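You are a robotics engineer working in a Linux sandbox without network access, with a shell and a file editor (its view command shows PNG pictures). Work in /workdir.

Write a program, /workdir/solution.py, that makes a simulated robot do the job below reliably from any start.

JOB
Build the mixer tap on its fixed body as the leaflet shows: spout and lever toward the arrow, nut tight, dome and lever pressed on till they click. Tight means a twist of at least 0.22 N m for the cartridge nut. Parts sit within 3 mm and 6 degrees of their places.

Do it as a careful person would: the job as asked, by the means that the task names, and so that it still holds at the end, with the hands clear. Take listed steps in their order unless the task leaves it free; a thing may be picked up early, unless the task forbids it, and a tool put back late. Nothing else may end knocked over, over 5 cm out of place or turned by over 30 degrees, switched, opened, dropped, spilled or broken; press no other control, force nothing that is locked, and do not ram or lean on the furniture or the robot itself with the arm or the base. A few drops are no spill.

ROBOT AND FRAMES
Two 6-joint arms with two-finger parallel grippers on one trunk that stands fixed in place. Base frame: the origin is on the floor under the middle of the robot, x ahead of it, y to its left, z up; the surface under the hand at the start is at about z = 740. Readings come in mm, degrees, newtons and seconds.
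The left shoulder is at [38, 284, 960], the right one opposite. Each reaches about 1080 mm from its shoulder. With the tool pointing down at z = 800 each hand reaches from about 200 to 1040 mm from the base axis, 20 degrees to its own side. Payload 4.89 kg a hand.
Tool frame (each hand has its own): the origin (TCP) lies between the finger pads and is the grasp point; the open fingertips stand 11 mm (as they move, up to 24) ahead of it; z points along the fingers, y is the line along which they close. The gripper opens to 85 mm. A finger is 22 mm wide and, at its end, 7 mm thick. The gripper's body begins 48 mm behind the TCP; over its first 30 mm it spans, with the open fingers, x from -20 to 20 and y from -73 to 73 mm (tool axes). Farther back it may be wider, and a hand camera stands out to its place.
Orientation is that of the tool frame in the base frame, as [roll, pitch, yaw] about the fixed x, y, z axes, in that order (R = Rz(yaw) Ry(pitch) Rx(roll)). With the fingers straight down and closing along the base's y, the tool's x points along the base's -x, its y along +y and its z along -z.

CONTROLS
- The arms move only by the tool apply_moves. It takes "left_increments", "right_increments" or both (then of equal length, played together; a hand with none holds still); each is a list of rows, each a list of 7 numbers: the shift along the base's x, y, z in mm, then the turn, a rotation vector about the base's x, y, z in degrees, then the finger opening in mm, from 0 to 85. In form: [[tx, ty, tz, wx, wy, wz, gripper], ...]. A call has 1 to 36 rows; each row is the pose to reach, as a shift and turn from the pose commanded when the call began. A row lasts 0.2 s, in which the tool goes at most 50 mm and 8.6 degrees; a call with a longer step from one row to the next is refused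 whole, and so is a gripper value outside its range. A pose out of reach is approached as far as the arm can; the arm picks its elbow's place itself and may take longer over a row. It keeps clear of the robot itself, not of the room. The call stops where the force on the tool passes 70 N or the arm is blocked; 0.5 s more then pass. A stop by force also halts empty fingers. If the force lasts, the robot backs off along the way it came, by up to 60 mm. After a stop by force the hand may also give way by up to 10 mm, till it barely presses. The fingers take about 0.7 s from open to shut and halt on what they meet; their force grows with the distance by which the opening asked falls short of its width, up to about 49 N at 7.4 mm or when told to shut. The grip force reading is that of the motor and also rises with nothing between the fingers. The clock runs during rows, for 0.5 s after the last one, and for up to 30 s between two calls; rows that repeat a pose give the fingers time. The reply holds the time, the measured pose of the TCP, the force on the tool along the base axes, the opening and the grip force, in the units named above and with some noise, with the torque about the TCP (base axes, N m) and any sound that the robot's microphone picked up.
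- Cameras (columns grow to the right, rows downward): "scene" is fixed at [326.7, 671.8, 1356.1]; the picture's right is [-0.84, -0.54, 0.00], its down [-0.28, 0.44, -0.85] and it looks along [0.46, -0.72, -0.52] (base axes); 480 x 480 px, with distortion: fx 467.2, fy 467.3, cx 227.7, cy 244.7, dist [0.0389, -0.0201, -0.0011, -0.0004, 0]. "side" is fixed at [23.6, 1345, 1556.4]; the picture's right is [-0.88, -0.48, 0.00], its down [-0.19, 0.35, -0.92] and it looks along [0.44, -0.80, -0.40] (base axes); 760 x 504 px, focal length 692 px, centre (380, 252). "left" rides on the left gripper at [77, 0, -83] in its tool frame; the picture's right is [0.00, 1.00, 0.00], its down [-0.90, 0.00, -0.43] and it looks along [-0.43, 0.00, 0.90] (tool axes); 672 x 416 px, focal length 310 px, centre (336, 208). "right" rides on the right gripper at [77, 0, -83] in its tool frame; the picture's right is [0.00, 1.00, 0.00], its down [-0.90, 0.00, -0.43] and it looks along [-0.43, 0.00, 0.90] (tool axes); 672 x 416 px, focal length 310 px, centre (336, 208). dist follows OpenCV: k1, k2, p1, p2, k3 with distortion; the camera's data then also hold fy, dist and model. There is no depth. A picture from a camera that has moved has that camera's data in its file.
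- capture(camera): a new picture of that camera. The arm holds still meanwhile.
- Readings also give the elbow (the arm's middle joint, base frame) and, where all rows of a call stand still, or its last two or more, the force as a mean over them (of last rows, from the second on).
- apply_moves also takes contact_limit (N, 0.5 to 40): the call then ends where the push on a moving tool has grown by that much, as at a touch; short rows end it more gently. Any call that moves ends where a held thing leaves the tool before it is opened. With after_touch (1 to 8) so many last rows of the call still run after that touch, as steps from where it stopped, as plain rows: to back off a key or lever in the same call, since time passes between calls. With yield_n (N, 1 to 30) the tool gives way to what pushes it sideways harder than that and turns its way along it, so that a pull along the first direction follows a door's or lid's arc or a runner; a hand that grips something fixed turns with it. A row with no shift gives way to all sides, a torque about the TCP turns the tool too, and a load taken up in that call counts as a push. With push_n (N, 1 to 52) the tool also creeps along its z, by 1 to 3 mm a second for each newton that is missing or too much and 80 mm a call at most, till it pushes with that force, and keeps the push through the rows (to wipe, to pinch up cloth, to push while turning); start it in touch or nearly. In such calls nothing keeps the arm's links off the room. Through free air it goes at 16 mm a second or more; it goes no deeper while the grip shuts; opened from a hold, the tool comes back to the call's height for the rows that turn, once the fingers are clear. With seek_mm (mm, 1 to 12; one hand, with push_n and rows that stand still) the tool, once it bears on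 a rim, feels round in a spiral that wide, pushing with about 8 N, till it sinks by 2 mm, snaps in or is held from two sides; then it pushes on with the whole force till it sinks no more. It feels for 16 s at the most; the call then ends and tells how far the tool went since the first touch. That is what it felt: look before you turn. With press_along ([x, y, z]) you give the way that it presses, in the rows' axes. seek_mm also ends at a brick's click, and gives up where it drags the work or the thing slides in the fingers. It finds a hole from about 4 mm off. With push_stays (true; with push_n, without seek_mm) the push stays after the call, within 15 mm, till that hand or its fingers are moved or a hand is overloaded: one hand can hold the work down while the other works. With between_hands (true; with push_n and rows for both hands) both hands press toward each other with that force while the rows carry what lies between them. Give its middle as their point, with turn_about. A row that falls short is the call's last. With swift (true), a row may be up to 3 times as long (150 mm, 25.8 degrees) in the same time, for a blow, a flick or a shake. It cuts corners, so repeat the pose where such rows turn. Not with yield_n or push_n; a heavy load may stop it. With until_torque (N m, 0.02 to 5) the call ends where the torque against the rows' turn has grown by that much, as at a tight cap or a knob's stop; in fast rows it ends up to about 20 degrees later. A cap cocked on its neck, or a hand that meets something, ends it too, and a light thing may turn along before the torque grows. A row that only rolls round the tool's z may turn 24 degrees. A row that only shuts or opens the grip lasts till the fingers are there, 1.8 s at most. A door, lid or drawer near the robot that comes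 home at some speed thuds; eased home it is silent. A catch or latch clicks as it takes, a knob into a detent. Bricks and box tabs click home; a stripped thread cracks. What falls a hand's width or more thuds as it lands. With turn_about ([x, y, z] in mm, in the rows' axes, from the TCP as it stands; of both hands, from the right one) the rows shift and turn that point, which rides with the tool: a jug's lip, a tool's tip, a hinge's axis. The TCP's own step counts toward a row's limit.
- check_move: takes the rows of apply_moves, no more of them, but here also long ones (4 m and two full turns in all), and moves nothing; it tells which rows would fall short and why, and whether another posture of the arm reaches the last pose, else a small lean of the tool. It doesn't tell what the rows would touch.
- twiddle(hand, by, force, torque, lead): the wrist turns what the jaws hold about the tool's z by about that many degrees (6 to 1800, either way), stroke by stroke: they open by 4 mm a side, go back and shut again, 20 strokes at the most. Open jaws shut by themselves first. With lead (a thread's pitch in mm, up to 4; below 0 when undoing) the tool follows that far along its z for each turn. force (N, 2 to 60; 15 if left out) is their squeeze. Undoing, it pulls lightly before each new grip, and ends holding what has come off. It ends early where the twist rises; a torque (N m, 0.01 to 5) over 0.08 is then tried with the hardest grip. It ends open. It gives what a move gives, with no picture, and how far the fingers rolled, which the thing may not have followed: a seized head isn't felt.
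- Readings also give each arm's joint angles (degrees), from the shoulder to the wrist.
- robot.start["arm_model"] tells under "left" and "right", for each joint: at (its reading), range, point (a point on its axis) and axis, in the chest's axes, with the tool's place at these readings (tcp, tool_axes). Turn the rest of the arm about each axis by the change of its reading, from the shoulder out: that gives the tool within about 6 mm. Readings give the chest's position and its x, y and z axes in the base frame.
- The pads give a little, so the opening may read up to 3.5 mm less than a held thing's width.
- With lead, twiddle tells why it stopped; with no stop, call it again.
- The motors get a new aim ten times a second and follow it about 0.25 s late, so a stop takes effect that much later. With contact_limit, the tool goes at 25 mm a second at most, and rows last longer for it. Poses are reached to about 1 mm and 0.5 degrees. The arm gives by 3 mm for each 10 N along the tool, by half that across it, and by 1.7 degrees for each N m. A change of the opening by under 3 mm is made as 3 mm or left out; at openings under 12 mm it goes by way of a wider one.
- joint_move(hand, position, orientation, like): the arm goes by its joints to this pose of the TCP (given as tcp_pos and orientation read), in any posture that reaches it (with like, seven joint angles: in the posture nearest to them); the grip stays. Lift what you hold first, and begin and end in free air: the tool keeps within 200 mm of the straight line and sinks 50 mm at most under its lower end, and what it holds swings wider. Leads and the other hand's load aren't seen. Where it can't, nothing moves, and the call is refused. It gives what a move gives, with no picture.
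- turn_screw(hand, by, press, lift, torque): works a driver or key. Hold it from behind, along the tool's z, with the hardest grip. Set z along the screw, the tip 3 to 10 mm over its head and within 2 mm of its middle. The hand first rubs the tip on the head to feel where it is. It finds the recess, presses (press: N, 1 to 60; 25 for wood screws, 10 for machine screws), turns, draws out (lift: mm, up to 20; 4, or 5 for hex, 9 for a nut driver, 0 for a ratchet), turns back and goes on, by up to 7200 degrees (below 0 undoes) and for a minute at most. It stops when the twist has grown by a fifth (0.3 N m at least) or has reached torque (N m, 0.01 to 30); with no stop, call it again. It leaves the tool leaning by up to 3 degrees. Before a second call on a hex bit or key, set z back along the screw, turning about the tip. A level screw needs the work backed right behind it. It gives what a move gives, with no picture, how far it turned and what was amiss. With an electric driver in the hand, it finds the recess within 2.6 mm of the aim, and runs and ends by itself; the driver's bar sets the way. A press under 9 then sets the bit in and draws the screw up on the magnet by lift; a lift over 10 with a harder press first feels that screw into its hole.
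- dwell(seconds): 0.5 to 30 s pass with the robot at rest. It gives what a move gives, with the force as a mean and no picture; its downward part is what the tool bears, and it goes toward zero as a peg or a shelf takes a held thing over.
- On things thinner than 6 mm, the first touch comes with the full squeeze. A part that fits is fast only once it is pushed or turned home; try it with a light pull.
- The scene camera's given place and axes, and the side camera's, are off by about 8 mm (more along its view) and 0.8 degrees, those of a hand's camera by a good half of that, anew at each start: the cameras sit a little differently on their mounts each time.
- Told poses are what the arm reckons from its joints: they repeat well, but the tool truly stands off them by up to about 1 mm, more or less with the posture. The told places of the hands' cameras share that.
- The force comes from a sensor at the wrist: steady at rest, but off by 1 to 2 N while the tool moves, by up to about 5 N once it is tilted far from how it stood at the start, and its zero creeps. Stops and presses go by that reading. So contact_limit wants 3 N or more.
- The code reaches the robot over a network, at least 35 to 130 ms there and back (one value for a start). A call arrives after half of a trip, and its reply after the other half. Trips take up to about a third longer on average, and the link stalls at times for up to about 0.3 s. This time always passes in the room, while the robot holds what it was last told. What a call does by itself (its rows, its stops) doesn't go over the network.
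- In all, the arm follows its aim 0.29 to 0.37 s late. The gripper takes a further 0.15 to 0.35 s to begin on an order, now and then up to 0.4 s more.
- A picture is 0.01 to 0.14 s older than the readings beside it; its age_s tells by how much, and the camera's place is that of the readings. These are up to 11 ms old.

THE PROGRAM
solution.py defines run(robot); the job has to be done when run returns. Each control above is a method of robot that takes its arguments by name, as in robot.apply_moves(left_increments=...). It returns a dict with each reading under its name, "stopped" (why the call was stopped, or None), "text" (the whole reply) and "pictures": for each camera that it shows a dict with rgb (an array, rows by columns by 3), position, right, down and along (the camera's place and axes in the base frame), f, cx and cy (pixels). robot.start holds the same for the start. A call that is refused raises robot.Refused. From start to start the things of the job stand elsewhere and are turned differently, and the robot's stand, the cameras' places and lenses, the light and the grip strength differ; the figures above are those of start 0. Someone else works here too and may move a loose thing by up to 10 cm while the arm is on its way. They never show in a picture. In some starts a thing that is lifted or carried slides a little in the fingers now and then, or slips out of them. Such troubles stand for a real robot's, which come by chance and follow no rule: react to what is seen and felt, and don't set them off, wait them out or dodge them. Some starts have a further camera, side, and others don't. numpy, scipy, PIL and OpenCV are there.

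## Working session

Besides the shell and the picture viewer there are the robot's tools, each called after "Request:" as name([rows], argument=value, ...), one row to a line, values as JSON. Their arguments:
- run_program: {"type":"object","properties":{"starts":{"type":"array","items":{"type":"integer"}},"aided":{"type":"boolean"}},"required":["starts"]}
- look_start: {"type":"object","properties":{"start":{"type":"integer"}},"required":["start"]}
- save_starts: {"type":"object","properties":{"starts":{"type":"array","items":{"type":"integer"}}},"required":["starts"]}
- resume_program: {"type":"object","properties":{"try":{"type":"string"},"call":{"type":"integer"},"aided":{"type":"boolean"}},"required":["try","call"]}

Start 0 reads:
time_s: 0.0
left_tcp_pos: [628.7, 191.4, 1040.6]
left_orientation: [180.0, 0.0, 179.9]
left_force: [0.0, 0.0, 0.0]
left_wrist_torque: [0.0, 0.0, 0.0]
left_gripper_width: 85.1
left_grasp_force: 0.1
left_joint angles: [9.2, 15.8, 0.0, 87.0, 102.8, 90.0, 9.2]
left_elbow: [172.9, 394.1, 1368.9]
right_tcp_pos: [564.2, -225.9, 1043.0]
right_orientation: [-179.8, 0.1, -180.0]
right_force: [0.0, 0.0, 0.0]
right_wrist_torque: [0.0, 0.0, 0.0]
right_gripper_width: 85.1
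right_grasp_force: 0.0
right_joint angles: [6.8, 5.9, 0.0, 98.5, 104.5, 90.2, 6.8]
right_elbow: [102.0, -408.2, 1383.0]
chest position: [0.1, -0.0, 959.9]
chest axes: [[1.0, -0.0004, 0.0], [0.0004, 1.0, 0.0], [0.0, 0.0, 1.0]]
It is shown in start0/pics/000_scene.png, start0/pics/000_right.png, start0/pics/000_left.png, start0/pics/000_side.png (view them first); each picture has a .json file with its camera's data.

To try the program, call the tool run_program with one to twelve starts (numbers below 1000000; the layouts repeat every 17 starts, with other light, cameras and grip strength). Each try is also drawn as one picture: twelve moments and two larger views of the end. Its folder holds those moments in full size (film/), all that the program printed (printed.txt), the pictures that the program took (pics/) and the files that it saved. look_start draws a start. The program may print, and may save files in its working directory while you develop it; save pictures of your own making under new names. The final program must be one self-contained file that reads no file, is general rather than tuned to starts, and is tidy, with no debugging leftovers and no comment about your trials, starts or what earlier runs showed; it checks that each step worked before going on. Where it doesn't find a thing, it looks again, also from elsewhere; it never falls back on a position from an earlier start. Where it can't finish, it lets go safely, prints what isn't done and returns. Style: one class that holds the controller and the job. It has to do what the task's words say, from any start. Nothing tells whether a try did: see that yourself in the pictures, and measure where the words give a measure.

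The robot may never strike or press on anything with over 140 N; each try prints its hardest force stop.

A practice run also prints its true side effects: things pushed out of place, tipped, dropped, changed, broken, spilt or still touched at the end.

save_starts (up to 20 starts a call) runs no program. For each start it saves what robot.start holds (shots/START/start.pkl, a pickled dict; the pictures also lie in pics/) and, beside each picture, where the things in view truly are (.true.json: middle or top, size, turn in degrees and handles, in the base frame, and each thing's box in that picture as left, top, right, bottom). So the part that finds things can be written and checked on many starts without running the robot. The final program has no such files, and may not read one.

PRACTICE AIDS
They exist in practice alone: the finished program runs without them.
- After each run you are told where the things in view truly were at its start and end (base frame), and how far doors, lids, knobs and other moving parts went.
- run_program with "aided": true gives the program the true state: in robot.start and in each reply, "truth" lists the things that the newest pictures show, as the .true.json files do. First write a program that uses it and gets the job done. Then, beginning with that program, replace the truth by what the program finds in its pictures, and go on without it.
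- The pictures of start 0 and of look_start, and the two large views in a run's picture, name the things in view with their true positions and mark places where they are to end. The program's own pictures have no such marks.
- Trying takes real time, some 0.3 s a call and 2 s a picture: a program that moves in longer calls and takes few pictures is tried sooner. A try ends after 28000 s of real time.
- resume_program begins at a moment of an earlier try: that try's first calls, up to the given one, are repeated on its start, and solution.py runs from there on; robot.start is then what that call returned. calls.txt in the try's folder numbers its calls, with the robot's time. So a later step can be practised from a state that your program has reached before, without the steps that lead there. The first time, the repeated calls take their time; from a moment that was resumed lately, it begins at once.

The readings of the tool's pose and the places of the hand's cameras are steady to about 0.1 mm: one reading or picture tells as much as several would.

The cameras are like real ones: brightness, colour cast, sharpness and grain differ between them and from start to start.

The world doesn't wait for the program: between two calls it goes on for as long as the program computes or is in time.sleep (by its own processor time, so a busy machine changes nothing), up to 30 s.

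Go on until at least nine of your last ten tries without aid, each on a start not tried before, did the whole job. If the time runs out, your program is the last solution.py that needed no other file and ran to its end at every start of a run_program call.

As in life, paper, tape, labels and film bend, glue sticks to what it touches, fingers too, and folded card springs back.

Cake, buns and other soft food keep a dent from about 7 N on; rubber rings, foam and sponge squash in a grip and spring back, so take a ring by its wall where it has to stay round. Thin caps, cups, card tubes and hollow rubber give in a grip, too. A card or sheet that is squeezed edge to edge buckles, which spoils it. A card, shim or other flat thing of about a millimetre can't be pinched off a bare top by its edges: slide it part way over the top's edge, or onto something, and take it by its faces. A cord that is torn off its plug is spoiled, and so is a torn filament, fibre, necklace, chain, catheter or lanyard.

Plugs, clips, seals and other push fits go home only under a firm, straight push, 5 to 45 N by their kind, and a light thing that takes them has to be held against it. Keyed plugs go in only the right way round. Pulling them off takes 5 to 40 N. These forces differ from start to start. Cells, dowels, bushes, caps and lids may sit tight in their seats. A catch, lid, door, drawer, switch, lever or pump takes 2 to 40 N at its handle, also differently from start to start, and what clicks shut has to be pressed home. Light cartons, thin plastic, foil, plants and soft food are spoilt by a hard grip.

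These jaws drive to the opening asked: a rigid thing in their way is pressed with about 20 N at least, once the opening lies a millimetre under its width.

```bash
cd /workdir && ls -laR . | head -60 && for f in start0/pics/*.json; do echo $f; cat $f; echo; done; nproc; free -g; python3 -c "import cv2, scipy, numpy; print(cv2.__version__, scipy.__version__, numpy.__version__)"
```

```text
.:
total 16
drwxr-xr-x  4 agent agent 4096 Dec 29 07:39 .
drwxr-xr-x 22 root  root  4096 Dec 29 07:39 ..
drwxr-xr-x  2 agent agent 4096 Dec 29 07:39 pics
drwxr-xr-x  3 agent agent 4096 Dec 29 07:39 start0

./pics:
total 8
drwxr-xr-x 2 agent agent 4096 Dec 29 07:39 .
drwxr-xr-x 4 agent agent 4096 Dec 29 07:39 ..

./start0:
total 12
drwxr-xr-x 3 agent agent 4096 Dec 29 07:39 .
drwxr-xr-x 4 agent agent 4096 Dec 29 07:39 ..
drwxr-xr-x 2 agent agent 4096 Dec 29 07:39 pics

./start0/pics:
total 1620
drwxr-xr-x 2 agent agent   4096 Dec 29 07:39 .
drwxr-xr-x 3 agent agent   4096 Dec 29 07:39 ..
-rw-r--r-- 1 agent agent    192 Jan  1  1970 000_left.json
-rw-r--r-- 1 agent agent 373200 Jan  1  1970 000_left.png
-rw-r--r-- 1 agent agent    196 Jan  1  1970 000_right.json
-rw-r--r-- 1 agent agent 330371 Jan  1  1970 000_right.png
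-rw-r--r-- 1 agent agent    277 Jan  1  1970 000_scene.json
-rw-r--r-- 1 agent agent 364077 Jan  1  1970 000_scene.png
-rw-r--r-- 1 agent agent    195 Jan  1  1970 000_side.json
-rw-r--r-- 1 agent agent 557145 Jan  1  1970 000_side.png
start0/pics/000_left.json
{"position": [551.4, 192.2, 1123.3], "right": [0.002, 1.0, 0.0017], "down": [0.9023, -0.0025, 0.4311], "along": [0.4311, 0.0007, -0.9023], "f": 310.2, "cx": 336.0, "cy": 208.0, "age_s": 0.022}
start0/pics/000_right.json
{"position": [487.3, -225.5, 1125.9], "right": [0.0017, 1.0, -0.0017], "down": [0.9018, -0.0008, 0.4322], "along": [0.4322, -0.0023, -0.9018], "f": 310.2, "cx": 336.0, "cy": 208.0, "age_s": 0.038}
start0/pics/000_scene.json
{"position": [326.7, 671.8, 1356.1], "right": [-0.8396, -0.5432, 0.0], "down": [-0.2838, 0.4386, -0.8527], "along": [0.4632, -0.7159, -0.5224], "f": 467.2, "cx": 227.7, "cy": 244.7, "fy": 467.3, "dist": [0.0389, -0.0201, -0.0011, -0.0004, 0], "model": "radial", "age_s": 0.051}
start0/pics/000_side.json
{"position": [23.6, 1345.0, 1556.4], "right": [-0.8758, -0.4826, 0.0], "down": [-0.1936, 0.3514, -0.916], "along": [0.4421, -0.8022, -0.4012], "f": 692.4, "cx": 380.0, "cy": 252.0, "age_s": 0.06}
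2
               total        used        free      shared  buff/cache   available
Mem:               3           0           3           0           0           3
Swap:              0           0           0
4.12.0 1.16.1 2.3.5
```

View /workdir/start0/pics/000_scene.png

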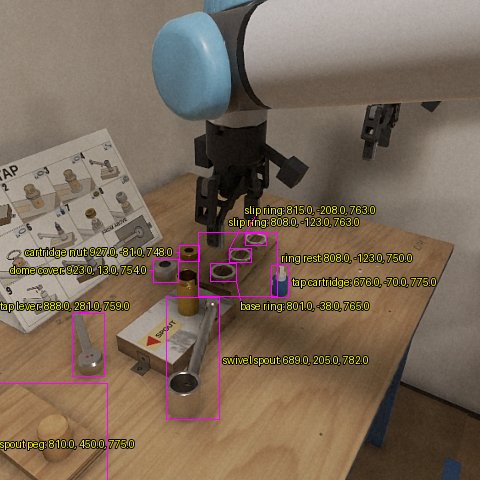

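View /workdir/start0/pics/000_right.png

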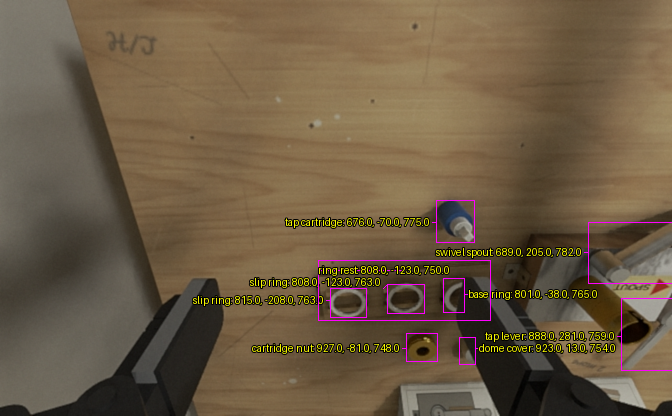

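View /workdir/start0/pics/000_left.png

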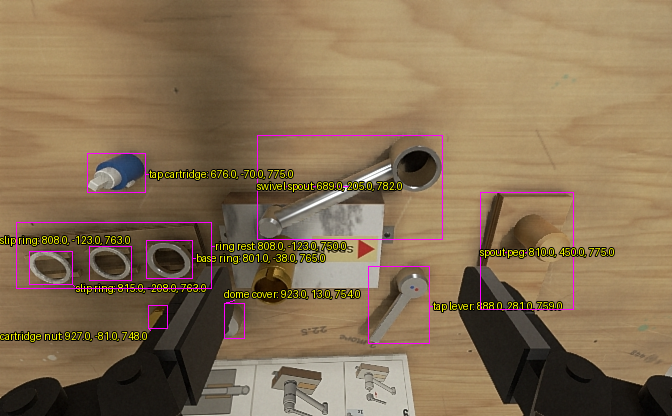

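View /workdir/start0/pics/000_side.png

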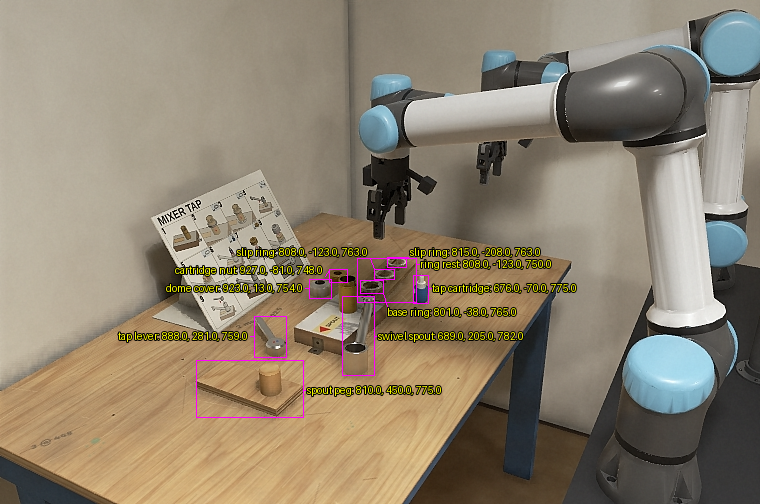

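Request:
save_starts(starts=[0,1,2,3,4,5,6,7,8,9,10,11,12,13,14,15,16])

```text
shots/0: start.pkl, pics/000_scene.true.json, pics/000_right.true.json, pics/000_left.true.json, pics/000_side.true.json
shots/1: start.pkl, pics/000_scene.true.json, pics/000_right.true.json, pics/000_left.true.json, pics/000_side.true.json
shots/2: start.pkl, pics/000_scene.true.json, pics/000_right.true.json, pics/000_left.true.json, pics/000_side.true.json
shots/3: start.pkl, pics/000_scene.true.json, pics/000_right.true.json, pics/000_left.true.json, pics/000_side.true.json
shots/4: start.pkl, pics/000_scene.true.json, pics/000_right.true.json, pics/000_left.true.json, pics/000_side.true.json
shots/5: start.pkl, pics/000_scene.true.json, pics/000_right.true.json, pics/000_left.true.json, pics/000_side.true.json
shots/6: start.pkl, pics/000_scene.true.json, pics/000_right.true.json, pics/000_left.true.json, pics/000_side.true.json
shots/7: start.pkl, pics/000_scene.true.json, pics/000_right.true.json, pics/000_left.true.json, pics/000_side.true.json
shots/8: start.pkl, pics/000_scene.true.json, pics/000_right.true.json, pics/000_left.true.json, pics/000_side.true.json
shots/9: start.pkl, pics/000_scene.true.json, pics/000_right.true.json, pics/000_left.true.json, pics/000_side.true.json
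shots/10: start.pkl, pics/000_scene.true.json, pics/000_right.true.json, pics/000_left.true.json, pics/000_side.true.json
shots/11: start.pkl, pics/000_scene.true.json, pics/000_right.true.json, pics/000_left.true.json, pics/000_side.true.json
shots/12: start.pkl, pics/000_scene.true.json, pics/000_right.true.json, pics/000_left.true.json, pics/000_side.true.json
shots/13: start.pkl, pics/000_scene.true.json, pics/000_right.true.json, pics/000_left.true.json, pics/000_side.true.json
shots/14: start.pkl, pics/000_scene.true.json, pics/000_right.true.json, pics/000_left.true.json, pics/000_side.true.json
shots/15: start.pkl, pics/000_scene.true.json, pics/000_right.true.json, pics/000_left.true.json, pics/000_side.true.json
shots/16: start.pkl, pics/000_scene.true.json, pics/000_right.true.json, pics/000_left.true.json, pics/000_side.true.json
```

```bash
cd /workdir && ls -R shots/0; cat shots/0/pics/000_left.true.json; echo; python3 -c "
import pickle
d=pickle.load(open('shots/0/start.pkl','rb'))
for k,v in d.items():
    if k=='pictures':
        for c,p in v.items():
            print(c,{a:(b if a!='rgb' else b.shape) for a,b in p.items()})
    else: print(k,':',v)
"
```

```text
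shots/0:
pics
start.pkl

shots/0/pics:
000_left.json
000_left.png
000_left.true.json
000_right.json
000_right.png
000_right.true.json
000_scene.json
000_scene.png
000_scene.true.json
000_side.json
000_side.png
000_side.true.json
{"time_s": 0.0, "things": [{"name": "base ring", "centre": [801.0, -38.0, 765.0], "size": [57.0, 57.0, 8.0], "yaw": -85.0, "tilt": 0, "foot_top_z": [761.0, 769.0], "box": [146, 240, 192, 278]}, {"name": "slip ring", "centre": [808.0, -123.0, 763.0], "size": [53.0, 53.0, 4.0], "yaw": -85.0, "tilt": 0, "foot_top_z": [761.0, 765.0], "box": [89, 246, 131, 280]}, {"name": "slip ring", "centre": [815.0, -208.0, 763.0], "size": [53.0, 53.0, 4.0], "yaw": -85.0, "tilt": 0, "foot_top_z": [761.0, 765.0], "box": [29, 251, 72, 284]}, {"name": "swivel spout", "centre": [689.0, 205.0, 782.0], "size": [212.0, 53.0, 94.0], "yaw": 110.0, "tilt": 5, "foot_top_z": [726.0, 838.0], "box": [257, 135, 442, 239]}, {"name": "tap cartridge", "centre": [676.0, -70.0, 775.0], "size": [35.0, 38.0, 70.0], "yaw": 139.0, "tilt": 0, "foot_top_z": [740.0, 810.0], "box": [87, 153, 145, 192]}, {"name": "cartridge nut", "centre": [927.0, -81.0, 748.0], "size": [48.0, 48.0, 16.0], "yaw": 172.0, "tilt": 0, "foot_top_z": [740.0, 756.0], "box": [148, 305, 167, 328]}, {"name": "dome cover", "centre": [923.0, 13.0, 754.0], "size": [55.0, 55.0, 28.0], "yaw": -92.0, "tilt": 0, "foot_top_z": [740.0, 768.0], "box": [224, 303, 244, 338]}, {"name": "tap lever", "centre": [888.0, 281.0, 759.0], "size": [132.0, 44.0, 39.0], "yaw": 149.0, "tilt": 0, "foot_top_z": [740.0, 779.0], "box": [368, 266, 429, 343]}, {"name": "ring rest", "centre": [808.0, -123.0, 750.0], "size": [250.0, 85.0, 21.0], "yaw": -85.0, "tilt": 0, "foot_top_z": [740.0, 761.0], "box": [16, 222, 211, 288]}, {"name": "spout peg", "centre":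 [810.0, 450.0, 775.0], "size": [90.0, 200.0, 70.0], "yaw": -90.0, "tilt": 0, "foot_top_z": [740.0, 810.0], "box": [480, 192, 573, 309]}]}
stopped : None
text : time_s: 0.0
left_tcp_pos: [628.7, 191.4, 1040.6]
left_orientation: [180.0, 0.0, 179.9]
left_force: [0.0, 0.0, 0.0]
left_wrist_torque: [0.0, 0.0, 0.0]
left_gripper_width: 85.1
left_grasp_force: 0.1
left_joint angles: [9.2, 15.8, 0.0, 87.0, 102.8, 90.0, 9.2]
left_elbow: [172.9, 394.1, 1368.9]
right_tcp_pos: [564.2, -225.9, 1043.0]
right_orientation: [-179.8, 0.1, -180.0]
right_force: [0.0, 0.0, 0.0]
right_wrist_torque: [0.0, 0.0, 0.0]
right_gripper_width: 85.1
right_grasp_force: 0.0
right_joint angles: [6.8, 5.9, 0.0, 98.5, 104.5, 90.2, 6.8]
right_elbow: [102.0, -408.2, 1383.0]
chest position: [0.1, -0.0, 959.9]
chest axes: [[1.0, -0.0004, 0.0], [0.0004, 1.0, 0.0], [0.0, 0.0, 1.0]]
time_s : 0.0
left_tcp_pos : [628.7, 191.4, 1040.6]
left_orientation : [180.0, 0.0, 179.9]
left_force : [0.0, 0.0, 0.0]
left_wrist_torque : [0.0, 0.0, 0.0]
left_gripper_width : 85.1
left_grasp_force : 0.1
left_joint angles : [9.2, 15.8, 0.0, 87.0, 102.8, 90.0, 9.2]
left_elbow : [172.9, 394.1, 1368.9]
right_tcp_pos : [564.2, -225.9, 1043.0]
right_orientation : [-179.8, 0.1, -180.0]
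right_force : [0.0, 0.0, 0.0]
right_wrist_torque : [0.0, 0.0, 0.0]
right_gripper_width : 85.1
right_grasp_force : 0.0
right_joint angles : [6.8, 5.9, 0.0, 98.5, 104.5, 90.2, 6.8]
right_elbow : [102.0, -408.2, 1383.0]
chest position : [0.1, -0.0, 959.9]
chest axes : [[1.0, -0.0004, 0.0], [0.0004, 1.0, 0.0], [0.0, 0.0, 1.0]]
scene {'position': array([ 326.7,  671.8, 1356.1]), 'right': array([-0.8396, -0.5432,  0.    ]), 'down': array([-0.2838,  0.4386, -0.8527]), 'along': array([ 0.4632, -0.7159, -0.5224]), 'f': 467.2, 'cx': 227.7, 'cy': 244.7, 'fy': 467.3, 'dist': array([ 0.0389, -0.0201, -0.0011, -0.0004,  0.    ]), 'model': 'radial', 'age_s': 0.051, 'rgb': (480, 480, 3)}
right {'position': array([ 487.3, -225.5, 1125.9]), 'right': array([ 0.0017,  1.    , -0.0017]), 'down': array([ 9.018e-01, -8.000e-04,  4.322e-01]), 'along': array([ 0.4322, -0.0023, -0.9018]), 'f': 310.2, 'cx': 336.0, 'cy': 208.0, 'age_s': 0.038, 'rgb': (416, 672, 3)}
left {'position': array([ 551.4,  192.2, 1123.3]), 'right': array([0.002 , 1.    , 0.0017]), 'down': array([ 0.9023, -0.0025,  0.4311]), 'along': array([ 4.311e-01,  7.000e-04, -9.023e-01]), 'f': 310.2, 'cx': 336.0, 'cy': 208.0, 'age_s': 0.022, 'rgb': (416, 672, 3)}
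side {'position': array([  23.6, 1345. , 1556.4]), 'right': array([-0.8758, -0.4826,  0.    ]), 'down': array([-0.1936,  0.3514, -0.916 ]), 'along': array([ 0.4421, -0.8022, -0.4012]), 'f': 692.4, 'cx': 380.0, 'cy': 252.0, 'age_s': 0.06, 'rgb': (504, 760, 3)}
arm_model : {'left': {'at': [9.25, 15.77, 0.0, 86.97, 102.76, 90.01, 9.21], 'range': [[-170.0, 170.0], [-95.0, 112.0], [0.0, 0.0], [2.0, 164.0], [-66.0, 273.0], [-170.0, 170.0], [-175.0, 175.0]], 'point': [[60.0, 420.0, 0.0], [37.8, 283.8, 0.0], [37.8, 283.8, 0.0], [172.9, 394.5, 409.0], [550.3, 333.1, 322.6], [529.8, 207.7, 322.6], [628.6, 191.7, 222.6]], 'axis': [[0.0, 0.0, -1.0], [0.1607, 0.987, 0.0], [0.0, 0.0, 0.0], [0.1607, 0.987, 0.0], [-0.1607, -0.987, 0.0], [0.987, -0.1607, 0.0004], [-0.0004, -0.0002, 1.0]], 'slides': [False, False, False, False, False, False, False], 'tcp': [628.6, 191.7, 80.6], 'tool_axes': [[-1.0, 0.0007, -0.0004], [0.0007, 1.0, 0.0002], [0.0004, 0.0002, -1.0]]}, 'right': {'at': [6.83, 5.91, 0.0, 98.5, 104.5, 90.18, 6.84], 'range': [[-170.0, 170.0], [-95.0, 112.0], [0.0, 0.0], [2.0, 164.0], [-66.0, 273.0], [-170.0, 170.0], [-175.0, 175.0]], 'point': [[60.0, -420.0, 0.0], [43.6, -283.0, 0.0], [43.6, -283.0, 0.0], [102.6, -407.8, 422.7], [479.6, -362.7, 325.2], [464.5, -236.6, 325.2], [564.0, -225.0, 225.3]], 'axis': [[0.0, 0.0, 1.0], [-0.1189, 0.9929, 0.0], [0.0, 0.0, 0.0], [-0.1189, 0.9929, 0.0], [0.1189, -0.9929, 0.0], [-0.9929, -0.1189, -0.0014], [0.0018, -0.003, -1.0]], 'slides': [False, False, False, False, False, False, False], 'tcp': [564.2, -225.5, 83.3], 'tool_axes': [[-1.0, 0.0002, -0.0018], [0.0002, 1.0, -0.003], [0.0018, -0.003, -1.0]]}}
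```

```bash
cd /workdir && cat > tools_truth.py <<'E'
import json,glob,pickle,sys
def truth(s):
    out={}
    for f in glob.glob(f'shots/{s}/pics/000_*.true.json'):
        for t in json.load(open(f))['things']:
            out[(t['name'],tuple(t['centre']))]=t
    return sorted(out.values(),key=lambda t:t['name'])
if __name__=='__main__':
    for s in range(17):
        d=pickle.load(open(f'shots/{s}/start.pkl','rb'))
        print('--',s,d['left_tcp_pos'],d['right_tcp_pos'],d['chest position'],d['chest axes'][0])
        for t in truth(s):
            print('   ',t['name'].ljust(15),t['centre'],t['size'],t['yaw'],t['tilt'],t['foot_top_z'],{k:v for k,v in t.items() if k not in('name','centre','size','yaw','tilt','foot_top_z','box')})
E
python3 tools_truth.py
```

```text
-- 0 [628.7, 191.4, 1040.6] [564.2, -225.9, 1043.0] [0.1, -0.0, 959.9] [1.0, -0.0004, 0.0]
    base ring       [801.0, -38.0, 765.0] [57.0, 57.0, 8.0] -85.0 0 [761.0, 769.0] {}
    cartridge nut   [927.0, -81.0, 748.0] [48.0, 48.0, 16.0] 172.0 0 [740.0, 756.0] {}
    dome cover      [923.0, 13.0, 754.0] [55.0, 55.0, 28.0] -92.0 0 [740.0, 768.0] {}
    ring rest       [808.0, -123.0, 750.0] [250.0, 85.0, 21.0] -85.0 0 [740.0, 761.0] {}
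    slip ring       [808.0, -123.0, 763.0] [53.0, 53.0, 4.0] -85.0 0 [761.0, 765.0] {}
    slip ring       [815.0, -208.0, 763.0] [53.0, 53.0, 4.0] -85.0 0 [761.0, 765.0] {}
    spout peg       [810.0, 450.0, 775.0] [90.0, 200.0, 70.0] -90.0 0 [740.0, 810.0] {}
    swivel spout    [689.0, 205.0, 782.0] [212.0, 53.0, 94.0] 110.0 5 [726.0, 838.0] {}
    tap cartridge   [676.0, -70.0, 775.0] [35.0, 38.0, 70.0] 139.0 0 [740.0, 810.0] {}
    tap lever       [888.0, 281.0, 759.0] [132.0, 44.0, 39.0] 149.0 0 [740.0, 779.0] {}
-- 1 [591.3, 392.4, 1117.6] [535.7, -163.2, 1109.8] [-0.2, -0.0, 959.9] [1.0, -0.0004, 0.0]
    base ring       [571.0, 41.0, 765.0] [57.0, 57.0, 8.0] -111.0 0 [761.0, 769.0] {}
    cartridge nut   [786.0, -84.0, 748.0] [48.0, 48.0, 16.0] -174.0 0 [740.0, 756.0] {}
    dome cover      [793.0, 89.0, 754.0] [55.0, 55.0, 28.0] 25.0 0 [740.0, 768.0] {}
    ring rest       [541.0, -39.0, 750.0] [250.0, 85.0, 21.0] -111.0 0 [740.0, 761.0] {}
    slip ring       [541.0, -39.0, 763.0] [53.0, 53.0, 4.0] -111.0 0 [761.0, 765.0] {}
    slip ring       [511.0, -118.0, 763.0] [53.0, 53.0, 4.0] -111.0 0 [761.0, 765.0] {}
    spout peg       [710.0, 550.0, 775.0] [90.0, 200.0, 70.0] -90.0 0 [740.0, 810.0] {}
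    swivel spout    [588.0, 330.0, 787.0] [212.0, 53.0, 94.0] -177.0 1 [739.0, 834.0] {}
    tap cartridge   [693.0, 64.0, 775.0] [35.0, 38.0, 70.0] 72.0 0 [740.0, 810.0] {}
    tap lever       [827.0, 290.0, 759.0] [132.0, 44.0, 39.0] 6.0 0 [740.0, 779.0] {}
-- 2 [602.9, 269.3, 1067.5] [622.6, -214.4, 1055.7] [0.0, 0.0, 959.9] [1.0, -0.0004, 0.0]
    base ring       [633.0, 75.0, 765.0] [57.0, 57.0, 8.0] -72.0 0 [761.0, 769.0] {}
    cartridge nut   [873.0, 181.0, 748.0] [48.0, 48.0, 16.0] 104.0 0 [740.0, 756.0] {}
    dome cover      [854.0, 48.0, 754.0] [55.0, 55.0, 28.0] -5.0 0 [740.0, 768.0] {}
    ring rest       [659.0, -6.0, 750.0] [250.0, 85.0, 21.0] -72.0 0 [740.0, 761.0] {}
    slip ring       [659.0, -6.0, 763.0] [53.0, 53.0, 4.0] -72.0 0 [761.0, 765.0] {}
    slip ring       [685.0, -87.0, 763.0] [53.0, 53.0, 4.0] -72.0 0 [761.0, 765.0] {}
    spout peg       [760.0, 550.0, 775.0] [90.0, 200.0, 70.0] -90.0 0 [740.0, 810.0] {}
    swivel spout    [623.0, 335.0, 768.0] [212.0, 53.0, 94.0] 57.0 18 [690.0, 846.0] {}
    tap cartridge   [885.0, -75.0, 775.0] [35.0, 38.0, 70.0] -92.0 0 [740.0, 810.0] {}
    tap lever       [882.0, 347.0, 759.0] [132.0, 44.0, 39.0] 100.0 0 [740.0, 779.0] {}
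-- 3 [545.1, 129.7, 1080.8] [634.5, -304.1, 1085.2] [0.1, -0.0, 960.1] [1.0, -0.0004, 0.0]
    base ring       [711.0, 3.0, 765.0] [57.0, 57.0, 8.0] -83.0 0 [761.0, 769.0] {}
    cartridge nut   [923.0, 238.0, 748.0] [48.0, 48.0, 16.0] -140.0 0 [740.0, 756.0] {}
    dome cover      [887.0, -23.0, 754.0] [55.0, 55.0, 28.0] -69.0 0 [740.0, 768.0] {}
    ring rest       [721.0, -81.0, 750.0] [250.0, 85.0, 21.0] -83.0 0 [740.0, 761.0] {}
    slip ring       [721.0, -81.0, 763.0] [53.0, 53.0, 4.0] -83.0 0 [761.0, 765.0] {}
    slip ring       [732.0, -165.0, 763.0] [53.0, 53.0, 4.0] -83.0 0 [761.0, 765.0] {}
    swivel spout    [678.0, 158.0, 768.0] [212.0, 53.0, 94.0] 104.0 18 [690.0, 846.0] {}
    tap cartridge   [804.0, -281.0, 775.0] [35.0, 38.0, 70.0] -57.0 0 [740.0, 810.0] {}
    tap lever       [646.0, 355.0, 759.0] [132.0, 44.0, 39.0] 5.0 0 [740.0, 779.0] {}
-- 4 [483.2, 284.1, 1082.0] [581.3, -155.3, 1087.5] [0.1, 0.0, 959.9] [1.0, -0.0004, 0.0]
    base ring       [681.0, 25.0, 765.0] [57.0, 57.0, 8.0] -107.0 0 [761.0, 769.0] {}
    cartridge nut   [837.0, 186.0, 748.0] [48.0, 48.0, 16.0] -92.0 0 [740.0, 756.0] {}
    dome cover      [828.0, 64.0, 754.0] [55.0, 55.0, 28.0] -141.0 0 [740.0, 768.0] {}
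    ring rest       [656.0, -57.0, 750.0] [250.0, 85.0, 21.0] -107.0 0 [740.0, 761.0] {}
    slip ring       [656.0, -57.0, 763.0] [53.0, 53.0, 4.0] -107.0 0 [761.0, 765.0] {}
    slip ring       [632.0, -138.0, 763.0] [53.0, 53.0, 4.0] -107.0 0 [761.0, 765.0] {}
    swivel spout    [655.0, 386.0, 783.0] [212.0, 53.0, 94.0] 106.0 4 [728.0, 838.0] {}
    tap cartridge   [919.0, 83.0, 775.0] [35.0, 38.0, 70.0] -110.0 0 [740.0, 810.0] {}
    tap lever       [906.0, 318.0, 759.0] [132.0, 44.0, 39.0] -72.0 0 [740.0, 779.0] {}
-- 5 [519.1, 211.9, 1125.2] [535.3, -279.6, 1129.6] [0.0, 0.1, 960.0] [1.0, -0.0004, 0.0]
    base ring       [714.0, -107.0, 765.0] [57.0, 57.0, 8.0] -81.0 0 [761.0, 769.0] {}
    cartridge nut   [883.0, -125.0, 748.0] [48.0, 48.0, 16.0] 109.0 0 [740.0, 756.0] {}
    dome cover      [881.0, 8.0, 754.0] [55.0, 55.0, 28.0] 40.0 0 [740.0, 768.0] {}
    ring rest       [728.0, -191.0, 750.0] [250.0, 85.0, 21.0] -81.0 0 [740.0, 761.0] {}
    slip ring       [728.0, -191.0, 763.0] [53.0, 53.0, 4.0] -81.0 0 [761.0, 765.0] {}
    slip ring       [742.0, -275.0, 763.0] [53.0, 53.0, 4.0] -81.0 0 [761.0, 765.0] {}
    swivel spout    [696.0, 251.0, 782.0] [212.0, 53.0, 94.0] 138.0 5 [726.0, 838.0] {}
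    tap cartridge   [901.0, 134.0, 775.0] [35.0, 38.0, 70.0] -58.0 0 [740.0, 810.0] {}
    tap lever       [885.0, 260.0, 759.0] [132.0, 44.0, 39.0] -6.0 0 [740.0, 779.0] {}
-- 6 [542.4, 142.0, 1135.9] [516.9, -324.8, 1051.4] [-0.0, 0.0, 960.0] [1.0, 0.0, 0.0]
    base ring       [684.0, -101.0, 765.0] [57.0, 57.0, 8.0] -76.0 0 [761.0, 769.0] {}
    cartridge nut   [826.0, -268.0, 748.0] [48.0, 48.0, 16.0] 158.0 0 [740.0, 756.0] {}
    dome cover      [873.0, -182.0, 754.0] [55.0, 55.0, 28.0] 118.0 0 [740.0, 768.0] {}
    ring rest       [705.0, -183.0, 750.0] [250.0, 85.0, 21.0] -76.0 0 [740.0, 761.0] {}
    slip ring       [705.0, -183.0, 763.0] [53.0, 53.0, 4.0] -76.0 0 [761.0, 765.0] {}
    slip ring       [726.0, -266.0, 763.0] [53.0, 53.0, 4.0] -76.0 0 [761.0, 765.0] {}
    swivel spout    [702.0, 236.0, 768.0] [212.0, 53.0, 94.0] 24.0 18 [690.0, 846.0] {}
    tap cartridge   [876.0, -79.0, 775.0] [35.0, 38.0, 70.0] 0.0 0 [740.0, 810.0] {}
    tap lever       [915.0, 206.0, 759.0] [132.0, 44.0, 39.0] -61.0 0 [740.0, 779.0] {}
-- 7 [639.5, 288.0, 1126.4] [531.4, -310.3, 1124.6] [0.1, 0.2, 959.9] [1.0, 0.0, 0.0]
    base ring       [704.0, -61.0, 765.0] [57.0, 57.0, 8.0] -81.0 0 [761.0, 769.0] {}
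    cartridge nut   [557.0, -6.0, 748.0] [48.0, 48.0, 16.0] 2.0 0 [740.0, 756.0] {}
    dome cover      [903.0, -195.0, 754.0] [55.0, 55.0, 28.0] -37.0 0 [740.0, 768.0] {}
    slip ring       [718.0, -145.0, 763.0] [53.0, 53.0, 4.0] -81.0 0 [761.0, 765.0] {}
    slip ring       [732.0, -229.0, 763.0] [53.0, 53.0, 4.0] -81.0 0 [761.0, 765.0] {}
    spout peg       [696.0, 451.0, 775.0] [90.0, 200.0, 70.0] -107.0 0 [740.0, 810.0] {}
    swivel spout    [643.0, 405.0, 768.0] [212.0, 53.0, 94.0] 162.0 18 [690.0, 846.0] {}
    tap cartridge   [860.0, 64.0, 775.0] [35.0, 38.0, 70.0] 153.0 0 [740.0, 810.0] {}
    tap lever       [861.0, 243.0, 759.0] [132.0, 44.0, 39.0] 59.0 0 [740.0, 779.0] {}
-- 8 [542.5, 259.9, 1050.9] [546.1, -258.9, 1132.8] [-0.1, 0.0, 959.9] [1.0, -0.0004, 0.0]
    base ring       [623.0, -25.0, 765.0] [57.0, 57.0, 8.0] -65.0 0 [761.0, 769.0] {}
    cartridge nut   [799.0, -209.0, 748.0] [48.0, 48.0, 16.0] -5.0 0 [740.0, 756.0] {}
    dome cover      [860.0, -64.0, 754.0] [55.0, 55.0, 28.0] -73.0 0 [740.0, 768.0] {}
    ring rest       [658.0, -102.0, 750.0] [250.0, 85.0, 21.0] -65.0 0 [740.0, 761.0] {}
    slip ring       [658.0, -102.0, 763.0] [53.0, 53.0, 4.0] -65.0 0 [761.0, 765.0] {}
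    slip ring       [693.0, -180.0, 763.0] [53.0, 53.0, 4.0] -65.0 0 [761.0, 765.0] {}
    spout peg       [760.0, 450.0, 775.0] [90.0, 200.0, 70.0] -90.0 0 [740.0, 810.0] {}
    swivel spout    [670.0, 353.0, 768.0] [212.0, 53.0, 94.0] -45.0 18 [690.0, 846.0] {}
    tap cartridge   [868.0, 32.0, 775.0] [35.0, 38.0, 70.0] 21.0 0 [740.0, 810.0] {}
    tap lever       [868.0, 246.0, 759.0] [132.0, 44.0, 39.0] -106.0 0 [740.0, 779.0] {}
-- 9 [516.6, 217.7, 1120.6] [523.5, -200.4, 1076.7] [0.1, 0.1, 960.0] [1.0, 0.0, 0.0]
    base ring       [651.0, 9.0, 765.0] [57.0, 57.0, 8.0] -82.0 0 [761.0, 769.0] {}
    cartridge nut   [731.0, -298.0, 748.0] [48.0, 48.0, 16.0] -39.0 0 [740.0, 756.0] {}
    dome cover      [779.0, -78.0, 754.0] [55.0, 55.0, 28.0] -50.0 0 [740.0, 768.0] {}
    ring rest       [662.0, -75.0, 750.0] [250.0, 85.0, 21.0] -82.0 0 [740.0, 761.0] {}
    slip ring       [662.0, -75.0, 763.0] [53.0, 53.0, 4.0] -82.0 0 [761.0, 765.0] {}
    slip ring       [674.0, -159.0, 763.0] [53.0, 53.0, 4.0] -82.0 0 [761.0, 765.0] {}
    swivel spout    [618.0, 168.0, 768.0] [212.0, 53.0, 94.0] 105.0 18 [690.0, 846.0] {}
    tap cartridge   [754.0, 346.0, 775.0] [35.0, 38.0, 70.0] 109.0 0 [740.0, 810.0] {}
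    tap lever       [900.0, 355.0, 759.0] [132.0, 44.0, 39.0] -71.0 0 [740.0, 779.0] {}
-- 10 [628.7, 352.7, 1046.3] [536.4, -162.2, 1103.6] [0.1, 0.1, 960.2] [1.0, -0.0004, 0.0]
    base ring       [555.0, 61.0, 765.0] [57.0, 57.0, 8.0] -101.0 0 [761.0, 769.0] {}
    cartridge nut   [723.0, -110.0, 748.0] [48.0, 48.0, 16.0] 64.0 0 [740.0, 756.0] {}
    dome cover      [879.0, -185.0, 754.0] [55.0, 55.0, 28.0] 63.0 0 [740.0, 768.0] {}
    ring rest       [540.0, -23.0, 750.0] [250.0, 85.0, 21.0] -101.0 0 [740.0, 761.0] {}
    slip ring       [540.0, -23.0, 763.0] [53.0, 53.0, 4.0] -101.0 0 [761.0, 765.0] {}
    slip ring       [524.0, -106.0, 763.0] [53.0, 53.0, 4.0] -101.0 0 [761.0, 765.0] {}
    spout peg       [688.0, 580.0, 775.0] [90.0, 200.0, 70.0] -109.0 0 [740.0, 810.0] {}
    swivel spout    [704.0, 615.0, 776.0] [212.0, 53.0, 94.0] 84.0 11 [709.0, 843.0] {}
    tap cartridge   [741.0, 89.0, 775.0] [35.0, 38.0, 70.0] -128.0 0 [740.0, 810.0] {}
    tap lever       [723.0, 454.0, 759.0] [132.0, 44.0, 39.0] -11.0 0 [740.0, 779.0] {}
-- 11 [624.0, 241.4, 1034.6] [530.6, -180.5, 1139.2] [-0.0, 0.0, 960.0] [1.0, 0.0, 0.0]
    base ring       [628.0, -52.0, 765.0] [57.0, 57.0, 8.0] -56.0 0 [761.0, 769.0] {}
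    cartridge nut   [612.0, 116.0, 748.0] [48.0, 48.0, 16.0] 156.0 0 [740.0, 756.0] {}
    dome cover      [908.0, -148.0, 754.0] [55.0, 55.0, 28.0] -176.0 0 [740.0, 768.0] {}
    ring rest       [676.0, -123.0, 750.0] [250.0, 85.0, 21.0] -56.0 0 [740.0, 761.0] {}
    slip ring       [676.0, -123.0, 763.0] [53.0, 53.0, 4.0] -56.0 0 [761.0, 765.0] {}
    slip ring       [724.0, -193.0, 763.0] [53.0, 53.0, 4.0] -56.0 0 [761.0, 765.0] {}
    spout peg       [688.0, 389.0, 775.0] [90.0, 200.0, 70.0] -70.0 0 [740.0, 810.0] {}
    swivel spout    [592.0, 285.0, 768.0] [212.0, 53.0, 94.0] -4.0 18 [690.0, 846.0] {}
    tap cartridge   [637.0, 207.0, 775.0] [35.0, 38.0, 70.0] -11.0 0 [740.0, 810.0] {}
    tap lever       [892.0, 335.0, 759.0] [132.0, 44.0, 39.0] 27.0 0 [740.0, 779.0] {}
-- 12 [617.3, 277.6, 1032.2] [511.3, -229.3, 1115.6] [-0.0, -0.1, 960.0] [1.0, -0.0004, 0.0]
    base ring       [665.0, 57.0, 765.0] [57.0, 57.0, 8.0] -82.0 0 [761.0, 769.0] {}
    cartridge nut   [832.0, -11.0, 748.0] [48.0, 48.0, 16.0] 92.0 0 [740.0, 756.0] {}
    dome cover      [817.0, 110.0, 754.0] [55.0, 55.0, 28.0] 54.0 0 [740.0, 768.0] {}
    mixer tap leaflet [1017.0, 229.0, 873.0] [420.0, 193.0, 265.0] -87.0 0 [740.0, 1005.0] {}
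    ring rest       [676.0, -27.0, 750.0] [250.0, 85.0, 21.0] -82.0 0 [740.0, 761.0] {}
    slip ring       [676.0, -27.0, 763.0] [53.0, 53.0, 4.0] -82.0 0 [761.0, 765.0] {}
    slip ring       [687.0, -111.0, 763.0] [53.0, 53.0, 4.0] -82.0 0 [761.0, 765.0] {}
    spout peg       [690.0, 463.0, 775.0] [90.0, 200.0, 70.0] -113.0 0 [740.0, 810.0] {}
    swivel spout    [682.0, 503.0, 777.0] [212.0, 53.0, 94.0] 82.0 10 [712.0, 843.0] {}
    tap cartridge   [801.0, -155.0, 775.0] [35.0, 38.0, 70.0] -59.0 0 [740.0, 810.0] {}
    tap lever       [808.0, 244.0, 759.0] [132.0, 44.0, 39.0] -105.0 0 [740.0, 779.0] {}
-- 13 [575.6, 234.5, 1087.6] [583.7, -167.8, 1051.0] [-0.1, -0.1, 960.2] [1.0, -0.0004, 0.0]
    base ring       [581.0, 105.0, 765.0] [57.0, 57.0, 8.0] -69.0 0 [761.0, 769.0] {}
    cartridge nut   [831.0, 232.0, 748.0] [48.0, 48.0, 16.0] -7.0 0 [740.0, 756.0] {}
    dome cover      [853.0, -80.0, 754.0] [55.0, 55.0, 28.0] 89.0 0 [740.0, 768.0] {}
    ring rest       [611.0, 26.0, 750.0] [250.0, 85.0, 21.0] -69.0 0 [740.0, 761.0] {}
    slip ring       [611.0, 26.0, 763.0] [53.0, 53.0, 4.0] -69.0 0 [761.0, 765.0] {}
    slip ring       [641.0, -54.0, 763.0] [53.0, 53.0, 4.0] -69.0 0 [761.0, 765.0] {}
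    swivel spout    [847.0, 575.0, 804.0] [212.0, 53.0, 94.0] 163.0 2 [754.0, 853.0] {}
    tap cartridge   [824.0, 55.0, 775.0] [35.0, 38.0, 70.0] 145.0 0 [740.0, 810.0] {}
    tap lever       [801.0, 400.0, 759.0] [132.0, 44.0, 39.0] 113.0 0 [740.0, 779.0] {}
-- 14 [532.2, 176.2, 1117.9] [540.8, -260.1, 1054.9] [-0.0, 0.2, 960.1] [1.0, -0.0004, 0.0]
    base ring       [668.0, -35.0, 765.0] [57.0, 57.0, 8.0] -68.0 0 [761.0, 769.0] {}
    cartridge nut   [926.0, 115.0, 748.0] [48.0, 48.0, 16.0] 172.0 0 [740.0, 756.0] {}
    dome cover      [844.0, -134.0, 754.0] [55.0, 55.0, 28.0] -6.0 0 [740.0, 768.0] {}
    ring rest       [700.0, -113.0, 750.0] [250.0, 85.0, 21.0] -68.0 0 [740.0, 761.0] {}
    slip ring       [700.0, -113.0, 763.0] [53.0, 53.0, 4.0] -68.0 0 [761.0, 765.0] {}
    slip ring       [732.0, -192.0, 763.0] [53.0, 53.0, 4.0] -68.0 0 [761.0, 765.0] {}
    swivel spout    [858.0, 493.0, 804.0] [212.0, 53.0, 94.0] 176.0 2 [754.0, 853.0] {}
    tap cartridge   [899.0, -4.0, 775.0] [35.0, 38.0, 70.0] 103.0 0 [740.0, 810.0] {}
    tap lever       [863.0, 328.0, 759.0] [132.0, 44.0, 39.0] -168.0 0 [740.0, 779.0] {}
-- 15 [574.5, 246.4, 1047.9] [541.4, -146.6, 1094.6] [0.1, 0.2, 959.8] [1.0, -0.0004, 0.0]
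    base ring       [702.0, 80.0, 765.0] [57.0, 57.0, 8.0] -111.0 0 [761.0, 769.0] {}
    cartridge nut   [859.0, -176.0, 748.0] [48.0, 48.0, 16.0] 84.0 0 [740.0, 756.0] {}
    dome cover      [969.0, -10.0, 754.0] [55.0, 55.0, 28.0] -33.0 0 [740.0, 768.0] {}
    ring rest       [672.0, 1.0, 750.0] [250.0, 85.0, 21.0] -111.0 0 [740.0, 761.0] {}
    slip ring       [672.0, 1.0, 763.0] [53.0, 53.0, 4.0] -111.0 0 [761.0, 765.0] {}
    slip ring       [642.0, -79.0, 763.0] [53.0, 53.0, 4.0] -111.0 0 [761.0, 765.0] {}
    swivel spout    [804.0, 575.0, 804.0] [212.0, 53.0, 94.0] 175.0 2 [754.0, 853.0] {}
    tap cartridge   [920.0, 131.0, 775.0] [35.0, 38.0, 70.0] 15.0 0 [740.0, 810.0] {}
    tap lever       [748.0, 432.0, 759.0] [132.0, 44.0, 39.0] 29.0 0 [740.0, 779.0] {}
-- 16 [490.6, 270.7, 1088.8] [537.9, -157.2, 1136.9] [-0.0, 0.1, 960.1] [1.0, 0.0, 0.0]
    base ring       [654.0, 27.0, 765.0] [57.0, 57.0, 8.0] -79.0 0 [761.0, 769.0] {}
    cartridge nut   [818.0, 58.0, 748.0] [48.0, 48.0, 16.0] 125.0 0 [740.0, 756.0] {}
    dome cover      [885.0, -170.0, 754.0] [55.0, 55.0, 28.0] -22.0 0 [740.0, 768.0] {}
    ring rest       [671.0, -56.0, 750.0] [250.0, 85.0, 21.0] -79.0 0 [740.0, 761.0] {}
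    slip ring       [671.0, -56.0, 763.0] [53.0, 53.0, 4.0] -79.0 0 [761.0, 765.0] {}
    slip ring       [688.0, -139.0, 763.0] [53.0, 53.0, 4.0] -79.0 0 [761.0, 765.0] {}
    swivel spout    [777.0, 572.0, 774.0] [212.0, 53.0, 94.0] 85.0 22 [691.0, 858.0] {}
    tap cartridge   [692.0, 177.0, 775.0] [35.0, 38.0, 70.0] -159.0 0 [740.0, 810.0] {}
    tap lever       [893.0, 358.0, 759.0] [132.0, 44.0, 39.0] 58.0 0 [740.0, 779.0] {}
```

```bash
cd /workdir && python3 -c "
import cv2,numpy as np
for cam,n in (('left',3),('right',3)):
    ims=[cv2.imread(f'shots/{s}/pics/000_{cam}.png') for s in range(12)]
    rows=[np.hstack(ims[i*n:(i+1)*n]) for i in range(4)]
    cv2.imwrite(f'/tmp/m_{cam}.png',np.vstack(rows))
"
```

```text
(no output)
```

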